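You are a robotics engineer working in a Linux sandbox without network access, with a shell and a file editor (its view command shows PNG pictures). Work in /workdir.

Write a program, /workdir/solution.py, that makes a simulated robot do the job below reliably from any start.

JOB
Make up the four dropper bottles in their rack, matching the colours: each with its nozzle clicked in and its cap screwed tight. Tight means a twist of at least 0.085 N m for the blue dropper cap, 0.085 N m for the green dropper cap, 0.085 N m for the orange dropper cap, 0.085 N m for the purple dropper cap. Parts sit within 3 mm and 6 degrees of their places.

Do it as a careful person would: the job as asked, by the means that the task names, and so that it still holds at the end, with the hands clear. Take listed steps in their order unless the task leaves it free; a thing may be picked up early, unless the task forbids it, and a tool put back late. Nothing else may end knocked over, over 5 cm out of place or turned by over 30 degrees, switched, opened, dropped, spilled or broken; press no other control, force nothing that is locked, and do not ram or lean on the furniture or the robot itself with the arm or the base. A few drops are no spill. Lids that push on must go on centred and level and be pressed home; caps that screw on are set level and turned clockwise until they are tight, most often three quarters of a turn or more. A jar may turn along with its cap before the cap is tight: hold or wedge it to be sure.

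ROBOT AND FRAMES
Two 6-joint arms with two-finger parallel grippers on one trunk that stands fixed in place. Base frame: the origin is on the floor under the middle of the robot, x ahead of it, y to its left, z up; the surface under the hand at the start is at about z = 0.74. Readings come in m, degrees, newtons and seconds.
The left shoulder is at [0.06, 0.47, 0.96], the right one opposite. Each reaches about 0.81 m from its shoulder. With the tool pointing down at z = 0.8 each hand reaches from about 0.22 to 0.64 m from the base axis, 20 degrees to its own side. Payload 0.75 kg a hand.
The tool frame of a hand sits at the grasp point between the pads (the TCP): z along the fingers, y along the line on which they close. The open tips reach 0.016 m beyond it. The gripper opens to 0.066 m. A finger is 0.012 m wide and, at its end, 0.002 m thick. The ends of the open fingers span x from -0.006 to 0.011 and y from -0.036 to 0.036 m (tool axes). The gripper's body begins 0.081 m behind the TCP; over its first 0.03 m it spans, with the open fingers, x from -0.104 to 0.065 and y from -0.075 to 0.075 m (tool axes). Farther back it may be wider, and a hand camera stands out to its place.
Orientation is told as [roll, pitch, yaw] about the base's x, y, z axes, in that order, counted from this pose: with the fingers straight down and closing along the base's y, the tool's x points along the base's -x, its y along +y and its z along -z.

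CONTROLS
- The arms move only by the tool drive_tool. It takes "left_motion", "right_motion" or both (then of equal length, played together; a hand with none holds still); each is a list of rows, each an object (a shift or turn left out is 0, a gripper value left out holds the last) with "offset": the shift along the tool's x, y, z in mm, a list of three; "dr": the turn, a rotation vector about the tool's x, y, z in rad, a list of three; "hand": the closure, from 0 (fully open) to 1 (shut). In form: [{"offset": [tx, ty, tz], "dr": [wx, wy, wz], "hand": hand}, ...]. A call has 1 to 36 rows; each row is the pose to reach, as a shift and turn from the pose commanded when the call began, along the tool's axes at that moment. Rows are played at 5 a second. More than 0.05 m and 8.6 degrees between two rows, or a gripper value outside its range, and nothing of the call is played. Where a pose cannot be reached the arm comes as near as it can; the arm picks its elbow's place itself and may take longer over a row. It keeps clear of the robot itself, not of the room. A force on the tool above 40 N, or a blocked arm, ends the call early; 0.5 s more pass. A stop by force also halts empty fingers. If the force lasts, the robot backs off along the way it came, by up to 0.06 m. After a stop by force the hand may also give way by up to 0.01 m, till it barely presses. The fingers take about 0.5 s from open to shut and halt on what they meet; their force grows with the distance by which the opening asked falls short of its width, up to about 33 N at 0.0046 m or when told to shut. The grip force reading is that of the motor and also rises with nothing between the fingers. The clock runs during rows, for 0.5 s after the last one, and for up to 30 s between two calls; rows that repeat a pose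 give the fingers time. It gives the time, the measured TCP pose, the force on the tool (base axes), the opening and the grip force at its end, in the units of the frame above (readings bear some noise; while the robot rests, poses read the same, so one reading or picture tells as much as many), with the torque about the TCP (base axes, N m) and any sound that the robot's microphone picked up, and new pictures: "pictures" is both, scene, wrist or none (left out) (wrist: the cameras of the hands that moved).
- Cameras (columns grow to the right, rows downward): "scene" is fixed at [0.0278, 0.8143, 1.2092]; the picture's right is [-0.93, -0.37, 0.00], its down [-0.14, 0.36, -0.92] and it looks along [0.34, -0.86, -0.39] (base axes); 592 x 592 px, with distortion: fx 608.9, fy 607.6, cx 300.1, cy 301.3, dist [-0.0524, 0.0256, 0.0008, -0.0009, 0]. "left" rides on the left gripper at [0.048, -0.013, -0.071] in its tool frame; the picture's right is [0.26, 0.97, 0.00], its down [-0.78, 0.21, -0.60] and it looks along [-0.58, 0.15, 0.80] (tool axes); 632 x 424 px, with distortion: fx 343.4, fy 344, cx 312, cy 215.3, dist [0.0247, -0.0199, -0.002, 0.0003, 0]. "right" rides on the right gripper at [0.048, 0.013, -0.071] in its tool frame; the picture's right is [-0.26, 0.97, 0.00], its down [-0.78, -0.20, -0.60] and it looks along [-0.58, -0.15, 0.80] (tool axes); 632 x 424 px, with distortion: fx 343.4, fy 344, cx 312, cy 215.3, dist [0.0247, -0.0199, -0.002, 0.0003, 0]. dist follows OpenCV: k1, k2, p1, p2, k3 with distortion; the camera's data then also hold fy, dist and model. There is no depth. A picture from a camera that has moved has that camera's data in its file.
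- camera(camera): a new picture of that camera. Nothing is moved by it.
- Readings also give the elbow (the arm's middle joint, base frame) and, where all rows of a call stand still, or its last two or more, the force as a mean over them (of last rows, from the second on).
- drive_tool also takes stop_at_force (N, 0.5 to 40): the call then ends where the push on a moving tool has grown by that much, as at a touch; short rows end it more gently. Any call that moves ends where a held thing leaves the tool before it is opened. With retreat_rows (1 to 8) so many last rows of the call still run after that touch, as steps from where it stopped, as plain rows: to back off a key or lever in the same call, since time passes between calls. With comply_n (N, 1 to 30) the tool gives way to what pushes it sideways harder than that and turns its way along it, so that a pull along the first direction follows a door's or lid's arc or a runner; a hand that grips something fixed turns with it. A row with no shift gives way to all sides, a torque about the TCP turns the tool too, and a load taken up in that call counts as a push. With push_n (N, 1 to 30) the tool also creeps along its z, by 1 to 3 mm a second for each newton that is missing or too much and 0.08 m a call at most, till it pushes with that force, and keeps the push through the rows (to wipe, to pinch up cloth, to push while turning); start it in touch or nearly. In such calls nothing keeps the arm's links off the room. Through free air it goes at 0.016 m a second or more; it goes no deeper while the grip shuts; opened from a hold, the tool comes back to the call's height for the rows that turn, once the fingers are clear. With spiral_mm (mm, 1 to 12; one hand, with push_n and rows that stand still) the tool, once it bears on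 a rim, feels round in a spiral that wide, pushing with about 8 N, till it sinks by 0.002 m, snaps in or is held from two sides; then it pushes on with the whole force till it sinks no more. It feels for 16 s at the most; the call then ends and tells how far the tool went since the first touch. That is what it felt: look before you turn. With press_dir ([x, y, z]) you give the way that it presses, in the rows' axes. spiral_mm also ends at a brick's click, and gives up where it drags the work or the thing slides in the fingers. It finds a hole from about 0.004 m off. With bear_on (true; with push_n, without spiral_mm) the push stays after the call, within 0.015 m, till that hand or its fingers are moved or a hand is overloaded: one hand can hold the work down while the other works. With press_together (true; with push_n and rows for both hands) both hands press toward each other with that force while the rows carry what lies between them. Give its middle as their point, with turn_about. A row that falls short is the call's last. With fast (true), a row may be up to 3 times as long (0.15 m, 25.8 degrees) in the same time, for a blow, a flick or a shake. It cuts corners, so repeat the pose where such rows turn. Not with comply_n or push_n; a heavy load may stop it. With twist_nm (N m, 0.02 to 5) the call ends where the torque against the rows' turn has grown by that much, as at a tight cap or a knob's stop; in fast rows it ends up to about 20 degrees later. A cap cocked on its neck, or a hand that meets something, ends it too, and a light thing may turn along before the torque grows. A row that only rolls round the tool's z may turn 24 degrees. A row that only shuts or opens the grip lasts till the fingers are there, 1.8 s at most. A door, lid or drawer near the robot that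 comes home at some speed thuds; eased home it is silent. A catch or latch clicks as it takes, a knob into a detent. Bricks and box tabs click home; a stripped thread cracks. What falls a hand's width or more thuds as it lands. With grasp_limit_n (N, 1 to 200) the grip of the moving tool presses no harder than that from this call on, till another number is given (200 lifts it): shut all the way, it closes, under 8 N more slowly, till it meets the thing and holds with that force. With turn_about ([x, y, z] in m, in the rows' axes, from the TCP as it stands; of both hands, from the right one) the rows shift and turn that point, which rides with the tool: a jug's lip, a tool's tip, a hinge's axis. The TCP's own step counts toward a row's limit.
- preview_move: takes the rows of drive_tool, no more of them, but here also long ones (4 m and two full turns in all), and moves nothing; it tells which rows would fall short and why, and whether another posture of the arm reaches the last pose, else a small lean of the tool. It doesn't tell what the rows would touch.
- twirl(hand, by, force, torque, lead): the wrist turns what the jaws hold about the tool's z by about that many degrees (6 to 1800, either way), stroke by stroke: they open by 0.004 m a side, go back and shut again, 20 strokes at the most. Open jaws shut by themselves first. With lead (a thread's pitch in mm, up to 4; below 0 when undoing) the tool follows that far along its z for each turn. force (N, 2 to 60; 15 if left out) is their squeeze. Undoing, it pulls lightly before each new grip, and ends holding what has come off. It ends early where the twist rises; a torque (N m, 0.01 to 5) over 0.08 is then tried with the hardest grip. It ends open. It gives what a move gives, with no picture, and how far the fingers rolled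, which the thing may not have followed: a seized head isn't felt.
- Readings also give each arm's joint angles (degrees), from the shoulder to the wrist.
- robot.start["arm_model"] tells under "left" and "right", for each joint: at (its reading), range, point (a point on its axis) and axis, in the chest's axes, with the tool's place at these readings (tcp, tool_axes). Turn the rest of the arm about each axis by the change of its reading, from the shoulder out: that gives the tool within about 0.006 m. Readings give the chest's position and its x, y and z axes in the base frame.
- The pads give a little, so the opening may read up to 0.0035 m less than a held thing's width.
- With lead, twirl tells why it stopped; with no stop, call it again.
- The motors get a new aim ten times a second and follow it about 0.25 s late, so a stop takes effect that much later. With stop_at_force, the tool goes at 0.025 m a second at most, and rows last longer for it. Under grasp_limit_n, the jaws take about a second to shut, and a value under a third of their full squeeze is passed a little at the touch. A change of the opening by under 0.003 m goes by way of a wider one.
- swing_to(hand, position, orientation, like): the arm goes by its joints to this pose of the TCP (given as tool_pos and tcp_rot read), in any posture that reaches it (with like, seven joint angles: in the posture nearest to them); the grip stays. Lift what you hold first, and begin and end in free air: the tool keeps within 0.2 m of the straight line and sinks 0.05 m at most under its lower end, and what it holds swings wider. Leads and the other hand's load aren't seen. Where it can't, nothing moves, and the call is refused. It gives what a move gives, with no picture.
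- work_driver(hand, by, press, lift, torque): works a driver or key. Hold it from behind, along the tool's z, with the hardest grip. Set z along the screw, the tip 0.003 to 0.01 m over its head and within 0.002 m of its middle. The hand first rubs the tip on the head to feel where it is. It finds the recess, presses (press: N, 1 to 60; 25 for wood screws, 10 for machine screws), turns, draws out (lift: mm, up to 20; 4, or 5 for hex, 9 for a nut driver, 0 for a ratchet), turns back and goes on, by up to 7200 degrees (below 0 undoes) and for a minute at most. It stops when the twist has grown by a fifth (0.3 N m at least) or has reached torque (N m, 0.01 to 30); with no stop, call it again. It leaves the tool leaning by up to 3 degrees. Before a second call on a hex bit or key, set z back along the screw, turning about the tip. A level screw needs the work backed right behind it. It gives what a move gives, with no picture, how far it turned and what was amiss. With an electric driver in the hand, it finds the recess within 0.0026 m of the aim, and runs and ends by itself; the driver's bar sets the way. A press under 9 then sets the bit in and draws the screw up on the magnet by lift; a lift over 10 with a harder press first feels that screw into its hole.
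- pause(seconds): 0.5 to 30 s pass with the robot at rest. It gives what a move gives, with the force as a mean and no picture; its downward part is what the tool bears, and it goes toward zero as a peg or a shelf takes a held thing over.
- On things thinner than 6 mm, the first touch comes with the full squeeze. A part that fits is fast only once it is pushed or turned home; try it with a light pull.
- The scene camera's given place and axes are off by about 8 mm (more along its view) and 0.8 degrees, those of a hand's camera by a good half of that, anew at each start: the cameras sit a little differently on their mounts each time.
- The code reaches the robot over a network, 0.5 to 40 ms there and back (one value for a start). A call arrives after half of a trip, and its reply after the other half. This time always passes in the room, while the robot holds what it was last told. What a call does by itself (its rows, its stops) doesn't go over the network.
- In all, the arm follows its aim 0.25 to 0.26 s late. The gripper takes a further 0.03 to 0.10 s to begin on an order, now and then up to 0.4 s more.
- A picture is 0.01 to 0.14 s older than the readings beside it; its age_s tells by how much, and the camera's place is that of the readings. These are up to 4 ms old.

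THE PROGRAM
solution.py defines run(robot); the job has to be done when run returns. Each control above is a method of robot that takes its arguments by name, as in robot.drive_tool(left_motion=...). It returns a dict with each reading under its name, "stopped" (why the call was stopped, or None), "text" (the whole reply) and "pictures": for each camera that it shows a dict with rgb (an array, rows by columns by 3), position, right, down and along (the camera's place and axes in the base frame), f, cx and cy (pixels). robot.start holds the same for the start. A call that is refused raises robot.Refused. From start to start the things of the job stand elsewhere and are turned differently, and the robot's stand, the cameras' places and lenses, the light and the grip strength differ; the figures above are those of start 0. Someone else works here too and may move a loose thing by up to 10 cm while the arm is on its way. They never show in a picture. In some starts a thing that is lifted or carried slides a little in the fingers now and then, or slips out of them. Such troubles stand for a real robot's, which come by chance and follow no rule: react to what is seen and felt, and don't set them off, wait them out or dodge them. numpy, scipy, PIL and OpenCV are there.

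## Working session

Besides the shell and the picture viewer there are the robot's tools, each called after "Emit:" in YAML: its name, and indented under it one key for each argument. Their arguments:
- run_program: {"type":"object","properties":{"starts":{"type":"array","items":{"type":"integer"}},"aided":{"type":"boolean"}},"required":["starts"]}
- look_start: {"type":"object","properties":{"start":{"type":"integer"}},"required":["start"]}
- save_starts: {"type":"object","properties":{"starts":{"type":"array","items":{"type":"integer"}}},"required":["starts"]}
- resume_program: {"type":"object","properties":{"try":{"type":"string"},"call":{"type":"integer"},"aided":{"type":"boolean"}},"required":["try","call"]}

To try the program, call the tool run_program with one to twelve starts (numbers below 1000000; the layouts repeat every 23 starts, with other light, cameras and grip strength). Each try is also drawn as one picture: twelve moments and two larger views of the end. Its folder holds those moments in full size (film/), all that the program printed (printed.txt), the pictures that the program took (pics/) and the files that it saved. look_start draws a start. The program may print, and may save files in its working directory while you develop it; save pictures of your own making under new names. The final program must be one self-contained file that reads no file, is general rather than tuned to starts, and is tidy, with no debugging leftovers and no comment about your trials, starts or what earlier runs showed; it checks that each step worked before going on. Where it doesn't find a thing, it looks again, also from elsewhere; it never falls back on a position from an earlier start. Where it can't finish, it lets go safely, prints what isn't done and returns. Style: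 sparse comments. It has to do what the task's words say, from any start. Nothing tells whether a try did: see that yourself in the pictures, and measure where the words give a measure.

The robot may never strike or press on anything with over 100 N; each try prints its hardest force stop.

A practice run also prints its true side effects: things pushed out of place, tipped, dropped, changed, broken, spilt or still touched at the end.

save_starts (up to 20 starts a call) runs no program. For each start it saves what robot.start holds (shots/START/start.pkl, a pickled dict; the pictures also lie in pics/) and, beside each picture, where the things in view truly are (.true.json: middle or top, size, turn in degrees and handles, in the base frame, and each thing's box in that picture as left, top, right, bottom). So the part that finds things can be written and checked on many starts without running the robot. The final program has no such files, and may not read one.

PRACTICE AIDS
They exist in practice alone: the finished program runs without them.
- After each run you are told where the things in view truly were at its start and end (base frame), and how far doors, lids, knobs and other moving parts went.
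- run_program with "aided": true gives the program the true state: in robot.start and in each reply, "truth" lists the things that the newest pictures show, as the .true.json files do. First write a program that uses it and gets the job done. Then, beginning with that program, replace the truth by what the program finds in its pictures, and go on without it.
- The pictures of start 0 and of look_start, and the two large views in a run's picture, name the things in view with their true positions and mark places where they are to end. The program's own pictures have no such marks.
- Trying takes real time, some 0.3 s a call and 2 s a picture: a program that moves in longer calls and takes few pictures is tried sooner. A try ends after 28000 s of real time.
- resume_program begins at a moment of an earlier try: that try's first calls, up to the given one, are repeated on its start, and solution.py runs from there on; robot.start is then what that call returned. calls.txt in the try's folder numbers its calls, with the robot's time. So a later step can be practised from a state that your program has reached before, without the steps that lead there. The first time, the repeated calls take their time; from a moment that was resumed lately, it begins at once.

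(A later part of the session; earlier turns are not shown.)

```bash
cd /workdir; cat src/f_part.py src/g_find.py src/h_world.py
```

```text
# Convex pieces of each part as (height over its base, radius) in mm.
PROFILES = {'bottle': [[(0, 15), (48, 15), (53, 13.5), (56, 9)], [(56, 7.4), (68, 7.4)]],
            'nozzle': [[(0, 3.8), (2, 4.7), (7, 4.7)], [(7, 7.1), (9, 7.1)], [(9, 5.5), (17, 5.5), (24, 1.8)]],
            'cap': [[(0, 11.1), (18, 11), (34, 8.6), (36, 7.4)]]}
LABEL = 0.026, 0.0458, 0.01505, 0.00566
# Height of a fitted part's middle over that of its bottle.
SEAT = {'bottle': 0., 'nozzle': 0.039, 'cap': 0.041}
SHADING = 0.00008


class Part:
    """A bottle, nozzle or cap. Its pose is its middle and its axis; while held, both are in tool axes."""

    def __init__(self, kind, colour, p=None, top=None):
        self.kind, self.colour, self.name = kind, colour, '%s %s' % (colour, kind)
        self.p, self.axis, self.arm, self.top = p, UP, None, top
        self.lost, self.placed, self.tight, self.faults = True, False, False, 0
        self.height = PROFILES[kind][-1][-1][0] / 1000
        self.pieces = [np.array(piece) / 1000 - [self.height / 2, 0] for piece in PROFILES[kind]]
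        z, r = np.vstack(self.pieces).T
        along = np.linspace(z[0] + r[0] / 2, z[-1] - r[-1] / 2, 6)
        self.beads = np.c_[along, np.maximum(np.interp(along, z, r), 0.007) * 1.05]

    @property
    def capped(self):
        return self.top is not None and self.top.kind == 'cap'

    def take_on(self, top):
        """A nozzle or cap becomes part of this bottle."""
        if top.arm:
            top.arm.held = None
        self.top, top.p, top.arm, top.placed, top.lost = top, None, None, True, False

    def pose(self, p=None, R=None):
        if self.arm is None:
            return self.p, self.axis
        p, R = self.arm.pose() if p is None else (p, R)
        return p + R @ self.p, R @ self.axis

    def balls(self, *tool_pose):
        p, axis = self.pose(*tool_pose)
        beads = np.vstack([self.beads, self.top.beads + [SEAT[self.top.kind], 0]]) if self.top else self.beads
        return np.c_[p + beads[:, :1] * axis, beads[:, 1]]

    def depth(self, axis):
        """How far it reaches below its middle."""
        z, r = np.vstack(self.pieces).T
        return (r * np.hypot(axis[0], axis[1]) - z * axis[2]).max()

    def silhouette(self, view, p, axis):
        out, hulls, found = circle(24) @ frame(axis).T, [], []
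        for piece in self.pieces[-2:] if self.placed else self.pieces:
            points = (p + piece[:, :1, None] * axis + piece[:, 1:, None] * out * 1.006).reshape(-1, 3)
            uv = view.project(points)
            order = cv2.convexHull(uv.astype(np.float32), returnPoints=False)[:, 0]
            corners = np.c_[points, uv][np.r_[order, order[0]]]
            sides = np.diff(corners[:, 3:], axis=0)
            lengths = np.r_[0, np.cumsum(np.linalg.norm(sides, axis=1) + 1e-9)]
            n = sides @ [[0, -1], [1, 0]] / np.diff(lengths)[:, None]
            at = np.linspace(0, lengths[-1], int(np.clip(lengths[-1] / 3, 12, 60)), endpoint=False) + 0.01
            side = np.minimum(np.searchsorted(lengths, at) - 1, len(n) - 1)
            share = ((at - lengths[side]) / np.diff(lengths)[side])[:, None]
            found.append(np.c_[corners[side] * (1 - share) + corners[side + 1] * share, n[side]])
            hulls.append((n, (n * corners[:-1, 3:]).sum(1)))
        for i, j in itertools.permutations(range(len(found)), 2):
            found[i] = found[i][(found[i][:, 3:5] @ hulls[j][0].T - hulls[j][1]).max(1) > 0.3]
        found = np.vstack(found)
        return [(self.colour, found[:, :3], found[:, 3:5], found[:, 5:])]

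    def label(self, view, p, axis):
        """The edges of a bottle's coloured band, and of its mouth."""
        low, high, radius, mouth = LABEL
        out, base, sight = circle(40) @ frame(axis).T, p - axis * self.height / 2, view.eye - p
        front = out[(out @ sight - radius) * (high - low) * view.K[0, 0] > 3.5 * sight @ sight]
        curves = [(self.colour, base + axis * z + front * radius, np.cross(axis, front), way * axis) for z, way in ((low, -1), (high, 1))]
        across = sight - axis * (sight @ axis)
        if norm(across) > 0.45 * norm(sight):
            c = radius / norm(across)
            for side in (-1, 1):
                limb = c * unit(across) + side * np.sqrt(max(0, 1 - c * c)) * np.cross(axis, unit(across))
                curves.append((self.colour, base + np.linspace(low + 0.003, high - 0.003, 8)[:, None] * axis + limb * radius, axis, limb))
        top = base + axis * self.height
        if not self.top and unit(view.eye - top) @ axis > 0.4:
            curves.append((None, top + out[::2] * mouth, np.cross(axis, out[::2]), out[::2]))
        return [(colour, points, *normals(view, points, along, outward)) for colour, points, along, outward in curves if len(points)]

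    def outline(self, view, p, axis):
        if self.kind != 'bottle':
            return self.silhouette(view, p, axis)
        return self.label(view, p, axis) + (self.top.silhouette(view, p + SEAT[self.top.kind] * axis, axis) if self.top else [])

    def measure(self, view, p, axis, reach):
        """For each visible point of the outline: how it moves with pose and girth, and how far off the edge is (pixels)."""
        rows = [np.zeros((0, 8))]
        if (p - view.eye) @ view.axes[:, 2] < 0.045:
            return rows[0]
        for colour, points, uv, n in self.outline(view, p, axis):
            seen = view.sees(points, 0.0004, self)
            if seen.any():
                points, uv, n = points[seen], uv[seen], n[seen]
                scale = view.K[0, 0] / ((points - view.eye) @ view.axes[:, 2:])
                shift = np.c_[n, -(n * view.rays(uv)[:, :2]).sum(1)] * scale @ view.axes.T
                offset = view.edges(colour, uv, n, np.ceil(max(1.5, reach * scale.mean())))
                rows.append(np.c_[shift, np.cross(points - p, shift), scale, offset])
        return np.vstack(rows)

    def fit(self, views, p, axis, spread, axes=np.eye(3), reaches=(.005, .003, .002, .001, .001)):
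        """Refine a pose, trusted to the spread (shifts and turns, in the given axes). Returns it and the share of edges met."""
        root = block_diag(axes, axes, 1) * np.r_[spread, SHADING]
        x, pose = np.zeros(7), (p, axis)
        for reach in reaches:
            rows = [self.measure(view, *pose, reach) for view in views]
            trust = np.concatenate([np.full(len(r), min(1, 25 / (len(r) + 1))) for r in rows])
            rows = np.vstack(rows)
            found = np.isfinite(rows[:, 7])
            if found.sum() < 6:
                return p, axis, 0.
            A, b, step, x[6] = rows[found, :7] @ root, rows[found, 7], np.zeros(7), 0
            for tolerance in (6, 2, 1, 0.7):
                weight = trust[found] / (1 + ((b - A @ step) / tolerance) ** 2) / 0.4 ** 2
                step = np.linalg.solve(A.T * weight @ A + np.eye(7), A.T * weight @ b - x)
            x += step
            pose = p + (root @ x)[:3], rot((root @ x)[3:6]) @ axis
        return *pose, float((1 / (1 + ((b - A @ step) / 1.2) ** 4)) @ trust[found] / (trust.sum() + 2))


TRAY_FLOOR, TRAY_RIM, TRAY_STRIP = TABLE + 0.004, TABLE + 0.012, TABLE + 0.016
LEAFLET_WIDTH, LEAFLET_TOP = 0.42, TABLE + 0.27
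CELLS = CORNER + CELL * np.indices(GRID).transpose(1, 2, 0)


def within_box(middle, yaw, size):
    """How far each map cell lies inside a rectangle."""
    return (np.asarray(size) / 2 - abs((CELLS - middle[:2]) @ rz(yaw)[:2, :2])).min(2)


def chart_trays(views):
    """A height map of the table and its dark trays."""
    maps = []
    for view in views:
        free = view.unhidden()
        flat = view.from_above(view.grey / np.percentile(view.grey[free > 0], 70), TRAY_RIM)
        maps.append(np.where(view.from_above(free, TRAY_RIM) > 0.99, flat, np.inf))
    maps = np.sort(maps, axis=0)
    top = np.minimum(np.take_along_axis(maps, np.isfinite(maps).sum(0)[None] // 2, 0)[0], 2).astype(np.float32)
    ground = np.full(GRID, TABLE)
    dark = cv2.morphologyEx((top < 0.55).astype(np.uint8), cv2.MORPH_OPEN, disc(0.02))
    for outline in cv2.findContours(dark, cv2.RETR_EXTERNAL, cv2.CHAIN_APPROX_NONE)[0]:
        middle, size, angle = cv2.minAreaRect(np.float32(CORNER + CELL * outline[:, 0, ::-1]))
        if 0.15 < min(size) and max(size) < 0.28:
            inside = within_box(middle, angle * DEG, size)
            ground[inside > -0.002] = TRAY_RIM
            ground[inside > 0.008] = TRAY_FLOOR
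            creases = 1 - top / cv2.morphologyEx(top, cv2.MORPH_CLOSE, disc(0.008))
            for way in rz(angle * DEG)[:2, :2].T:
                row = np.rint((CELLS - middle) @ way / CELL).astype(int) + 100
                depth = np.bincount(row[inside > 0.016], creases[inside > 0.016].clip(0, 0.4), 200) / (min(size) / CELL)
                edge = np.argmax(depth)
                if depth[edge] > 0.12:
                    side = 1 if depth[edge + 5:edge + 19].sum() > depth[edge - 18:edge - 4].sum() else -1
                    ground[(inside > 0) & (abs(row - edge - 8 * side) <= 9)] = TRAY_STRIP
    return ground


def crossing(a, u, b, v):
    """Where rays from two points pass closest, and how far apart they are there."""
    n = np.cross(u, v)
    s, t = [(np.cross(b - a, w) * n).sum(1) / ((n * n).sum(1) + 1e-12) for w in (v, u)]
    p, q = a + s[:, None] * u, b + t[:, None] * v
    return (p + q) / 2, np.where((s > 0) & (np.linalg.norm(n, axis=1) > 0.15), np.linalg.norm(p - q, axis=1), np.inf)


def chart_leaflet(views):
    """A height map of the leaning leaflet, from its print seen from two places; None if it is not found."""
    sift, matcher, marks, cloud = cv2.SIFT_create(600), cv2.BFMatcher(), [], [np.zeros((0, 3))]
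    for view in views:
        points, looks = sift.detectAndCompute(view.grey.clip(0, 255).astype(np.uint8), view.unhidden())
        if len(points) > 20:
            marks.append((view.eye, view.rays(cv2.KeyPoint_convert(points)) @ view.axes.T, looks))
    for (a, u, first), (b, v, second) in itertools.combinations(marks, 2):
        pairs = [(m.queryIdx, m.trainIdx) for m, n in matcher.knnMatch(first, second, k=2) if m.distance < 0.75 * n.distance]
        if pairs:
            i, j = np.array(pairs).T
            points, apart = crossing(a, u[i], b, v[j])
            cloud.append(points[(apart < 0.003) & (points[:, 2] > RACK_TOP + 0.008) & (points[:, 2] < LEAFLET_TOP) & (points[:, 0] < 1)])
    cloud = np.vstack(cloud)
    if len(cloud) < 30:
        return None
    a, b, c = cloud[np.random.default_rng(0).integers(len(cloud), size=(3, 400))]
    planes = [(n, n @ p) for p, n in zip(a, map(unit, np.cross(b - a, c - a))) if 0.2 < abs(n[2]) < 0.9]
    on = max((cloud[abs(cloud @ n - d) < 0.006] for n, d in planes), key=len, default=[])
    if len(on) < 30:
        return None
    n = np.linalg.svd(on - on.mean(0), full_matrices=False)[2][2]
    across = unit(np.cross(UP, n))
    spots = np.sort(on @ across)
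    run = max(np.split(spots, np.flatnonzero(np.diff(spots) > 0.05) + 1), key=len)
    low, high = min(run[1] - 0.02, run[-2] - LEAFLET_WIDTH), max(run[-2] + 0.02, run[1] + LEAFLET_WIDTH)
    ramp = (n @ on.mean(0) - CELLS @ n[:2]) / n[2] + 0.006
    return np.where((CELLS @ across[:2] > low) & (CELLS @ across[:2] < high), np.clip(ramp, TABLE, LEAFLET_TOP), TABLE)


def attitudes(kind, lying):
    """The ways in which a part can rest."""
    if lying:
        return [rz(yaw) @ ry({'nozzle': 101, 'cap': 92, 'bottle': 90}[kind] * DEG) @ UP for yaw in np.arange(8) * np.pi / 4]
    return [UP, -UP] if kind == 'cap' else [UP]


def nearest_views(views, p, count):
    seeing = [view for view in views if view.sees(p[None], 0.004)[0]]
    return sorted(seeing, key=lambda view: norm(view.eye - p))[:count]


def fit_resting(part, views, p, axis, reaches=(.006, .004, .002, .001, .001)):
    turns = [.002] * 3 if abs(axis[2]) > 0.9 else [.002, .04, .4]
    return part.fit(views, p, axis, [.008, .008, .0012] + turns, rz(bearing(axis)), reaches)


def coloured_spots(views, colour, z, radius):
    """Places at this height that show the colour, within the radius, in most views."""
    spots = [np.zeros((0, 3))]
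    for view in views:
        _, _, boxes, middles = cv2.connectedComponentsWithStats(view.tint(colour)[1])
        points = view.onto(view.rays(middles), z)
        away = (points - view.eye) * [1, 1, 0]
        points += away / np.linalg.norm(away, axis=1)[:, None] * (radius - 0.005) * 1.6
        area = boxes[:, 4] * np.linalg.norm(points - view.eye, axis=1) ** 2 / view.K[0, 0] ** 2
        spots.append(points[(area > 4e-5) & (area < 2e-3) & (abs(points[:, :2] - [0.48, 0]) < [0.32, 0.8]).all(1)])
    spots = np.vstack(spots)
    hits, looks = np.zeros((2, len(spots)))
    for view in views:
        apart = sample(cv2.distanceTransform(1 - view.tint(colour)[1], cv2.DIST_L2, 3), view.project(spots))
        seen = view.sees(spots, 0.006)
        hits += seen / (1 + (apart * np.linalg.norm(spots - view.eye, axis=1) / view.K[0, 0] / radius) ** 2)
        looks += seen
    share, kept = hits / (looks + 0.3), []
    for i in np.argsort(-share):
        if share[i] > 0.45 and all(norm(spots[i] - p) > 0.012 for p in kept):
            kept.append(spots[np.linalg.norm(spots - spots[i], axis=1) < 0.01].mean(0))
            kept.append(spots[i])
    return kept[::2]


def search(views, wanted, ground, taken):
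    """Where the views show these loose parts, all of one colour."""
    found, colour = [], wanted[0].colour
    for lying, z, radius in ((False, TABLE + 0.016, 0.005), (False, TABLE + 0.037, 0.012), (True, TABLE + 0.012, 0.006)):
        for spot in coloured_spots(views, colour, z, radius):
            settled = [p for score, _, p, _ in found if score > 0.75]
            floor = ground[cell_of(spot + 0.012 * circle(8))].min()
            if floor > RACK_TOP or any(norm((spot - p)[:2]) < 0.014 for p in settled + list(taken)):
                continue
            near = nearest_views(views, spot, 6)
            for part in wanted:
                if lying or (part.kind == 'bottle') == (radius > 0.01):
                    tries = [fit_resting(part, near[:4], np.r_[spot[:2], floor + part.depth(axis)], axis, (.008, .005, .002))
                             for axis in attitudes(part.kind, lying)]
                    p, axis, score = max(tries, key=lambda t: t[2])
                    if score > 0.3:
                        p, axis, score = fit_resting(part, near, np.r_[p[:2], floor + part.depth(axis)], axis)
                        found.append((score - 0.05 * lying, part, p, axis))
        if set(wanted) == {part for score, part, _, _ in found if score > 0.75}:
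            break
    best = {}
    for score, part, p, axis in sorted(found, key=lambda f: -f[0]):
        if score > 0.5 and part not in best and all(norm((p - other)[:2]) > 0.014 for other, _ in best.values()):
            best[part] = p, axis
    return best


class World:
    """What is known of the table, and how much room the arms have over it."""

    def __init__(self, arms):
        self.arms, self.rack = arms, None
        self.parts = {(kind, colour): Part(kind, colour) for kind in PROFILES for colour in HUES}
        self.bottles = [self.parts['bottle', colour] for colour in HUES]
        self.ground = self.heights = np.where(CELLS[..., 0] < 0.6, TABLE + 0.11, TABLE + 0.28)

    def other(self, arm):
        return self.arms[arm is self.arms[0]]

    def standing(self):
        return [part for part in self.parts.values() if part.p is not None and part.arm is None]

    def set_rack(self, rack):
        self.rack = rack
        self.heights = np.where(within_box(rack, rack[2], RACK_SIZE) > -0.002, RACK_TOP, self.ground)

    def home(self, part, colour=None):
        return well(self.rack, colour or part.colour, WELL_FLOOR + 0.034 + SEAT[part.kind])

    def bottle_for(self, part):
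        return self.parts['bottle', part.colour]

    def full_rack(self):
        return [Part('bottle', b.colour, self.home(b), Part('cap', b.colour)) for b in self.bottles]

    def free_spots(self, part):
        """Flat places among the things on the table, with room around them."""
        others = np.array([other.p[:2] for other in self.standing() if other is not part] + [self.rack[:2]])
        known = np.vstack([others, CELLS[(self.heights > TABLE) & (self.heights < RACK_TOP + 0.01)][::20]])
        hull, heights = cv2.convexHull(np.float32(known)), np.float32(self.heights)
        uneven = cv2.dilate(heights, disc(0.03)) - cv2.erode(heights, disc(0.03))
        return [np.r_[p, self.heights[cell_of(p)]] for p in CELLS[60:230:10, 150:610:10].reshape(-1, 2)
                if uneven[cell_of(p)] < 0.001 and heights[cell_of(p)] < TRAY_RIM and cv2.pointPolygonTest(hull, tuple(p), True) > -0.01
                and np.linalg.norm(others - p, axis=1).min() > 0.06]

    def room(self, arm, width=None, things=None, beside=None):
        """A function from joint angles to the least gap round the arm and, unless the things to avoid are named, its load."""
        shape, other = hand(arm.width if width is None else width), self.other(arm)
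        q, other_width = beside or (other.q, other.width)
        other_elbow, other_wrist, other_p, other_R = other.links(q)
        other_shape = hand(other_width)
        other_skin = other_p + other_shape.skin @ other_R.T
        limb = np.c_[np.r_[np.linspace(other.shoulder, other_elbow, 6), np.linspace(other_elbow, other_wrist, 9)], [0.042] * 15]
        load = arm.held if things is None else None
        things = self.standing() + [other.held] * bool(other.held) if things is None else things
        balls = np.vstack([limb] + [part.balls() for part in things])
        tips, limb_steps = 0.006 * (shape.skin[:, 2] > 0.01), np.linspace(0, 1, 9)[:, None]

        def gap(q):
            elbow, wrist, p, R = arm.links(q)
            skin = p + shape.skin @ R.T
            own = np.c_[elbow + (wrist - elbow) * limb_steps, [0.042] * 9]
            if load:
                own = np.vstack([own, load.balls(p, R)])
            gaps = [skin[:, 2] + tips - self.heights[cell_of(skin)], own[:, 2] - own[:, 3] - self.heights[cell_of(own)],
                    shape.distance(p, R, balls[:, :3]) - balls[:, 3],
                    np.linalg.norm(own[:, None, :3] - balls[:, :3], axis=2) - own[:, 3:] - balls[:, 3]]
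            if norm(p - other_p) < 0.5:
                gaps += [shape.distance(p, R, other_skin), other_shape.distance(other_p, other_R, skin),
                         other_shape.distance(other_p, other_R, own[:, :3]) - own[:, 3]]
            return min(g.min() for g in gaps)

        return gap

    def route(self, arm, goal):
        """Stops of a clear way in joint space, raised as little as will do."""
        gap = self.room(arm)
        ends = [(arm.pose(q)[0], gap(q)) for q in (arm.q, goal)]

        @functools.lru_cache(None)
        def clear(a, b):
            for q in np.linspace(a, b, int(abs(np.subtract(b, a) * [2, 2, 2, 1, 1, .6]).max() / (4 * DEG)) + 2):
                p = arm.pose(q)[0]
                if gap(q) < min([0.025] + [g - 0.002 + 0.15 * norm(p - end) for end, g in ends]):
                    return False
            return True

        for lifts in sorted(itertools.product((0, 7, 15, 27), repeat=2), key=sum):
            a, b = [np.maximum(q - [0, lift * DEG, 0, 0, 0, 0], np.minimum(LOW, q)) for q, lift in zip((arm.q, goal), lifts)]
            for middle in ([], [np.r_[a[:3], b[3:]]], [np.r_[b[:3], a[3:]]], [np.r_[a[0], arm.rest[1:]], np.r_[b[0], arm.rest[1:]]]):
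                stops = [tuple(q) for q in [arm.q] + [a] * (lifts[0] > 0) + middle + [b] * (lifts[1] > 0) + [goal]]
                if (not middle or min(lifts) > 7) and all(clear(*leg) for leg in zip(stops, stops[1:])):
                    return np.array(stops[1:])
        raise Fault('no clear way for the %s arm' % arm.name)
```

```bash
cd /workdir; cat src/i_plan.py src/j_job.py
```

```text
OPENING = {'bottle': 0.048, 'nozzle': 0.028, 'cap': 0.038}
PADS, BACK, LIFT = np.array([0, 0, 0.01]), 0.045, 0.05
# Angles between the fingers and the part's axis, for carries from and to standing (1), lying (0) or upside down (-1).
LEANS = {(1, 1): (0, 6, 12, 18, 24, 35, 45, -20, -35), (0, 1): (-42, -48, -51, 48, 55, 59, 62),
         (0, 0): (90, 65, 115, -90, -65, -115), (-1, 0): (128, 135, -135, -142)}
# The table leaves no room for more lean than this; a part that is set down a little askew rights itself.
MOST_LEAN = -40 * DEG, 51 * DEG
Grip = collections.namedtuple('Grip', 'p axis handle')


def attitude(axis):
    return int(round(axis[2] * 0.8))


def basis(z, y):
    y = unit(y - z * (y @ z))
    return np.c_[np.cross(y, z), y, z]


def lean_of(axis):
    return np.arctan2(-axis[0], -axis[2])


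def in_hand(part, lean, upright=True):
    """The part's middle and axis in the axes of a tool that holds it, and what the fingers close on."""
    s, c = np.sin(lean * DEG), np.cos(lean * DEG)
    axis, handle = np.array([-s, 0, -c]), 'cap' if part.capped and upright else part.kind
    along = {'bottle': 0.004 * upright, 'cap': -0.0055 + SEAT['cap'] * part.capped,
             'nozzle': 0.006 * (abs(s) + abs(c)) - 0.0013 if upright else 0.002}[handle]
    offset = 0.0035 * np.sign(s) * (part.kind == 'nozzle' and not upright and abs(lean) < 63)
    return Grip(PADS - axis * along + offset * np.array([-c, 0, s]), axis, handle)


def holding(grip, pose, jaws):
    """The tool pose that puts a held part at a pose, with the jaws closing along the given line."""
    axis, lean = grip[1], lean_of(grip[1])
    if attitude(pose[1]) == 1 and abs(lean) < 68 * DEG:
        axis = ry(np.clip(lean, *MOST_LEAN) - lean) @ axis
    R = basis(pose[1], jaws) @ basis(axis, np.array([0., 1, 0])).T
    return pose[0] - R @ grip[0], R


class Planner:
    """Finds how to bring a part to its place, setting it down on the way if need be."""

    def __init__(self, world, part):
        self.world, self.part, self.rooms = world, part, {}
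        self.things, self.full_rack = [other for other in world.standing() if other is not part], world.full_rack()

    def room(self, arm, handle, p, full):
        things = tuple(other for other in self.things + self.full_rack * full if norm((other.p - p)[:2]) > 0.008)
        if (arm, handle, things) not in self.rooms:
            self.rooms[arm, handle, things] = self.world.room(arm, OPENING[handle], things, (self.world.other(arm).rest, 0.066))
        return self.rooms[arm, handle, things]

    def stance(self, arm, grip, pose, full=False):
        """The cost and joint angles of the best way to hold the part at a pose (with the rack as it is, or full), or None."""
        facing, lying, options = heading(arm.facing(pose[0])), attitude(pose[1]) == 0, []
        square = unit(np.cross(pose[1], UP if lying else facing))
        for turn in (0, 180) if lying else range(-180, 180, 15):
            p, R = holding(grip, pose, rot(pose[1] * turn * DEG) @ square)
            q = arm.solve(p, R) if R[2, 2] < -0.3 else None
            if q is not None:
                strain = 4 * abs(R[:, 2] @ np.cross(UP, facing)) + 0.1 * abs(q[5]) + 3 * max(0, 0.7 - q[2]) + 2 * max(0, 0.5 - abs(q[4]))
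                options.append((strain, p, R, q))
        best, room = None, self.room(arm, grip.handle, pose[0], full)
        for strain, p, R, q in sorted(options, key=lambda option: option[0]):
            if best and best[0] < strain:
                break
            gap = room(q)
            if gap > 0.003:
                near = [arm.solve(p + way, R, q) for way in (-BACK * R[:, 2], LIFT * UP)]
                if all(n is not None and room(n) > 0.006 for n in near):
                    cost = strain + 12 * max(0, 1 - gap / 0.012) ** 2
                    best = (cost, q) if not best or cost < best[0] else best
        return best

    def shut_in(self):
        """Whether a full rack would leave no way to pick the part up."""
        part, stands = self.part, attitude(self.part.axis)
        leans = [lean for (start, _), leans in LEANS.items() if start == stands for lean in leans]
        return not any(self.stance(arm, in_hand(part, lean, stands == 1), part.pose(), True) for arm in self.world.arms for lean in leans)

    def plan(self, direct=True):
        """The first carry on the way home: arm, grip, joint angles to pick up, and pose to set down (None for home)."""
        part = self.part
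        poses = [part.pose(), (self.world.home(part), UP)]

        @functools.lru_cache(None)
        def stance(arm, lean, upright, i):
            return self.stance(arm, in_hand(part, lean, upright), poses[i], i > 1 and part.kind != 'bottle')

        def carries(i, targets):
            stands = attitude(poses[i][1])
            for j, rest in targets.items():
                leans = LEANS.get((stands, attitude(poses[j][1])), ()) if j > 1 or stands == 1 and (direct or i) else ()
                for arm, lean in itertools.product(self.world.arms, leans):
                    first = stance(arm, lean, stands == 1, i)
                    second = first and stance(arm, lean, stands == 1, j)
                    if second:
                        awkward = (lean < 0) + abs(lean) / 25 if stands == 1 else stands == 0 and lean in (-51, 62)
                        yield rest + 2 + first[0] + second[0] + awkward + 3 * norm(poses[i][0] - poses[j][0]), arm, lean, first[1], j

        targets, spots = {1: 0.}, None
        for axes in ([], [UP], [UP], attitudes(part.kind, True)):
            spots = spots or axes and self.spots()
            first = len(poses)
            poses += [(spot + UP * part.depth(axis), axis) for axis in axes for spot in spots]
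            costs = {i: min((carry[0] for carry in carries(i, targets)), default=None) for i in range(first, len(poses))}
            targets.update({i: cost for i, cost in costs.items() if cost})
            best = min(carries(0, targets), key=lambda carry: carry[0], default=None)
            if best:
                _, arm, lean, q, j = best
                return arm, in_hand(part, lean, attitude(part.axis) == 1), q, poses[j] if j > 1 else None
        raise Fault('no way to handle the ' + part.name)

    def spots(self):
        """A spread of free places: near the part, between the arms and near its home."""
        free, chosen = self.world.free_spots(self.part), []
        for wish, count in ((self.part.pose()[0], 6), (np.array([0.34, 0, TABLE]), 14), (self.world.home(self.part), 17)):
            for spot in sorted(free, key=lambda spot: norm(spot - wish)):
                if len(chosen) < count and all(norm(spot - other) > 0.045 for other in chosen):
                    chosen.append(spot)
        return chosen

    def meeting(self, arm, grip):
        """Where the other hand can hold the bottle that an arm carries by its cap.

        Returns the joint angles to bring it there, the other hand's grip and joint angles, and those for twisting."""
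        holder, best = self.world.other(arm), None
        side, upright = in_hand(self.part, 90, False), in_hand(self.part, 0)
        side = side._replace(p=side.p - 0.005 * UP)
        room = self.world.room(arm, OPENING['cap'], self.things, (holder.rest, 0.066))
        for z, x, y, turn in itertools.product((0.85, 0.88, 0.91), (0.32, 0.38, 0.44), (0.04, 0.1, -0.02), (0, -20, 20)):
            pose = np.array([x, arm.side * y, z]), UP
            jaws = arm.facing(pose[0]) + np.pi / 2
            own = [holding(grip, pose, heading(jaws))] + [holding(upright, pose, heading(jaws + a * DEG)) for a in (50, 25, 0, -25, -50)]
            own += [(p - BACK * R[:, 2], R) for p, R in own[:2]]
            p, R = holding(side, pose, heading(holder.facing(pose[0]) + (90 + turn) * DEG))
            mine, theirs = [arm.solve(*at) for at in own], [holder.solve(p - back * R[:, 2], R) for back in (0, BACK)]
            if any(q is None for q in mine + theirs) or min(abs(q[4]) for q in theirs) < 20 * DEG:
                continue
            gaps = [room(q) for q in mine] + [self.world.room(holder, OPENING['bottle'], self.things, (q, OPENING['cap']))(t)
                                              for q in mine[:6] for t in theirs]
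            gaps += [np.min(np.linalg.norm(other.balls()[:, :3] - pose[0] + 0.034 * UP, axis=1)) - 0.035 for other in self.things]
            merit = min(min(gaps), 0.015) - 0.05 * (z - 0.85) - 0.00005 * abs(turn) - 0.01 * max(0, 0.9 - min(q[2] for q in mine))
            if min(gaps) > 0.006 and (not best or merit > best[0]):
                best = merit, mine[0], side, theirs[0], mine[1]
        if not best:
            raise Fault('no room to tighten the ' + self.part.top.name)
        return best[1:]


# Inward azimuth, radius, height, tilt and spin of the tool.
SURVEY = [(-15, .22, 1.08, -12, -10), (25, .22, 1.10, -12, 10), (55, .30, 1.10, -12, 25), (72, .45, 1.08, -8, 60),
          (42, .46, 1.02, 5, 10), (12, .42, 1.02, 5, 30), (-12, .42, 1.02, 0, -35)]
SIGHT = unit([-0.25, 0, 1])
# Height over its home at which a part stands on the rim that it has to pass, and at which it rests once past it.
RIM, REST = {'bottle': 0.016, 'nozzle': 0.007, 'cap': 0.013}, {'bottle': 0., 'nozzle': 0.0045, 'cap': 0.003}


class Scout:
    """Moves the arms through free air and finds things."""

    def __init__(self, robot):
        self.robot = robot
        self.arms = [Arm(self, 'left'), Arm(self, 'right')]
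        self.world = World(self.arms)
        self.sounds = ''

    def call(self, control, **arguments):
        try:
            reply = getattr(self.robot, control)(**arguments)
        except self.robot.Refused as refusal:
            raise Fault('a move was refused: %s' % refusal)
        if 'left_tool_pos' in reply:
            for arm in self.arms:
                arm.read(reply)
        self.sounds += str(reply.get('heard') or '')
        return reply

    def look(self, arm):
        self.call('pause', seconds=0.5)
        return View(arm, self.call('camera', camera=arm.name)['pictures'][arm.name])

    def travel(self, arm, goal):
        for stop in self.world.route(arm, goal):
            start = arm.q
            for q in np.linspace(start, stop, int(abs(stop - start)[:5].max() / (50 * DEG)) + 2)[1:]:
                arm.swing(q)

    def park(self, arm):
        if abs(arm.q - arm.rest).max() > 3 * DEG:
            self.travel(arm, arm.rest)

    def free_hand(self, arm, width=0.066):
        """Make one empty hand ready, with the other out of its way."""
        self.park(self.world.other(arm))
        if abs(arm.width - width) > 0.002:
            arm.grip(width)

    def sweep(self, arm, shift=0):
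        self.free_hand(arm)
        views = []
        for azimuth, radius, z, tilt, spin in SURVEY:
            azimuth = -arm.side * (azimuth + shift) * DEG
            q = arm.solve(np.r_[arm.shoulder[:2], z] + heading(azimuth) * radius, tool(azimuth, tilt * DEG, arm.side * spin * DEG))
            if q is not None and self.world.room(arm)(q) > 0.02:
                self.travel(arm, q)
                views.append(self.look(arm))
        return views

    def orbit(self, arm, target, count, distances=(.23, .32)):
        """Views of a place, in postures as unlike as can be."""
        self.free_hand(arm)
        gap, poses = self.world.room(arm), []
        for turn, tilt, spin, distance in itertools.product((-50, -25, 0, 25, 50), (-15, 10, 25, 42), range(-150, 151, 50), distances):
            R = tool(arm.facing(target) + turn * DEG, tilt * DEG, spin * DEG)
            q = arm.solve(target - R @ (arm.cam_p + unit(SIGHT - [0, 6 * arm.cam_p[1], 0]) * distance), R)
            if q is not None and gap(q) > 0.025 and unit(target - arm.camera(q)[0])[2] < -0.68:
                poses.append(q)
        chosen, views = [arm.q], []
        while len(chosen) <= min(count, len(poses)):
            chosen.append(max(poses, key=lambda q: min(norm((q - c) * [3, 2, 1.5, 1, 1, .5]) for c in chosen)))
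        chosen.pop(0)
        while chosen:
            self.travel(arm, chosen.pop(int(np.argmin([norm(q - arm.q) for q in chosen]))))
            views.append(self.look(arm))
        return views

    def nearer(self, p):
        return min(self.arms, key=lambda arm: norm(p - arm.shoulder))

    def survey(self):
        world, views = self.world, []
        for arm in sorted(self.arms, key=lambda arm: -abs(arm.pose()[0][1])):
            self.park(arm)
        for shift in (0, 14, -12):
            views += self.sweep(self.arms[0], shift) + self.sweep(self.arms[1], shift)
            rack, _ = sight_rack(views, 0.06)
            if rack is not None:
                break
        else:
            raise Fault('the rack was not found')
        for arm in self.arms[::-1]:
            views += self.orbit(arm, np.r_[rack[:2], RACK_TOP], 9)
        rack, sights = sight_rack(views, 0.07)
        rack, self.rms = calibrate(self.arms, sights, rack)
        for view in views:
            view.place()
        leaflet = chart_leaflet(views)
        world.ground = np.maximum(chart_trays(views), TABLE if leaflet is None else leaflet)
        world.set_rack(rack)
        self.spot(views, list(world.parts.values()))

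    def spot(self, views, parts):
        """Search pictures for lost parts. Returns those still missing."""
        for colour in HUES:
            wanted = [part for part in parts if part.colour == colour]
            taken = [part.p for part in self.world.standing() if part not in parts]
            for part, pose in search(views, wanted, self.world.heights, taken).items() if wanted else []:
                (part.p, part.axis), part.lost = pose, False
        return [part for part in parts if part.lost]

    def find(self, part):
        """Look for a part round its last place, then all over the table."""
        places = [np.array([x, y, TABLE]) for x in (0.33, 0.55) for y in (0, 0.22, -0.22, 0.45, -0.45)]
        if part.p is not None:
            last = np.r_[part.p[:2], TABLE]
            places = [last] + sorted(places, key=lambda p: norm(p - last))
        for place in places:
            if not self.spot(self.orbit(self.nearer(place), place, 4, (.3, .36)), [part]):
                return
        part.p = None
        raise Fault('the %s was not found' % part.name)

    def take_stock(self):
        """Look at the rack again, and at what stands in it."""
        world = self.world
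        place = np.r_[world.rack[:2], RACK_TOP]
        views = self.orbit(self.nearer(place), place, 4)
        rack, sights = sight_rack(views, 0.015)
        if len(sights) < 2:
            views += self.sweep(self.arms[0]) + self.sweep(self.arms[1])
            rack, sights = sight_rack(views, 0.015)
        if not sights:
            raise Fault('the rack was not found')
        world.set_rack(fit_rack(sights, rack))
        for part in world.parts.values():
            bottle = world.bottle_for(part)
            if part is bottle and (part.placed or part.lost):
                places = [world.home(part, colour) for colour in HUES]
            elif part.lost and bottle.placed:
                places = [world.home(part) + REST[part.kind] * UP]
            else:
                continue
            p, _, score = max((part.fit(nearest_views(views, p, 4), p, UP, [.002, .002, .0012, .01, .01, .01]) for p in places), key=lambda f: f[2])
            self.note('stock', part, p, UP, score, None)
            if score > 0.45:
                part.p, part.axis = p, UP
            part.lost, part.placed = score <= 0.45, score > 0.45 and part is bottle and norm(p - world.home(part)) < 0.005
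        self.spot(views, [part for part in world.parts.values() if part.lost])

    def note(self, *what):
        pass
```

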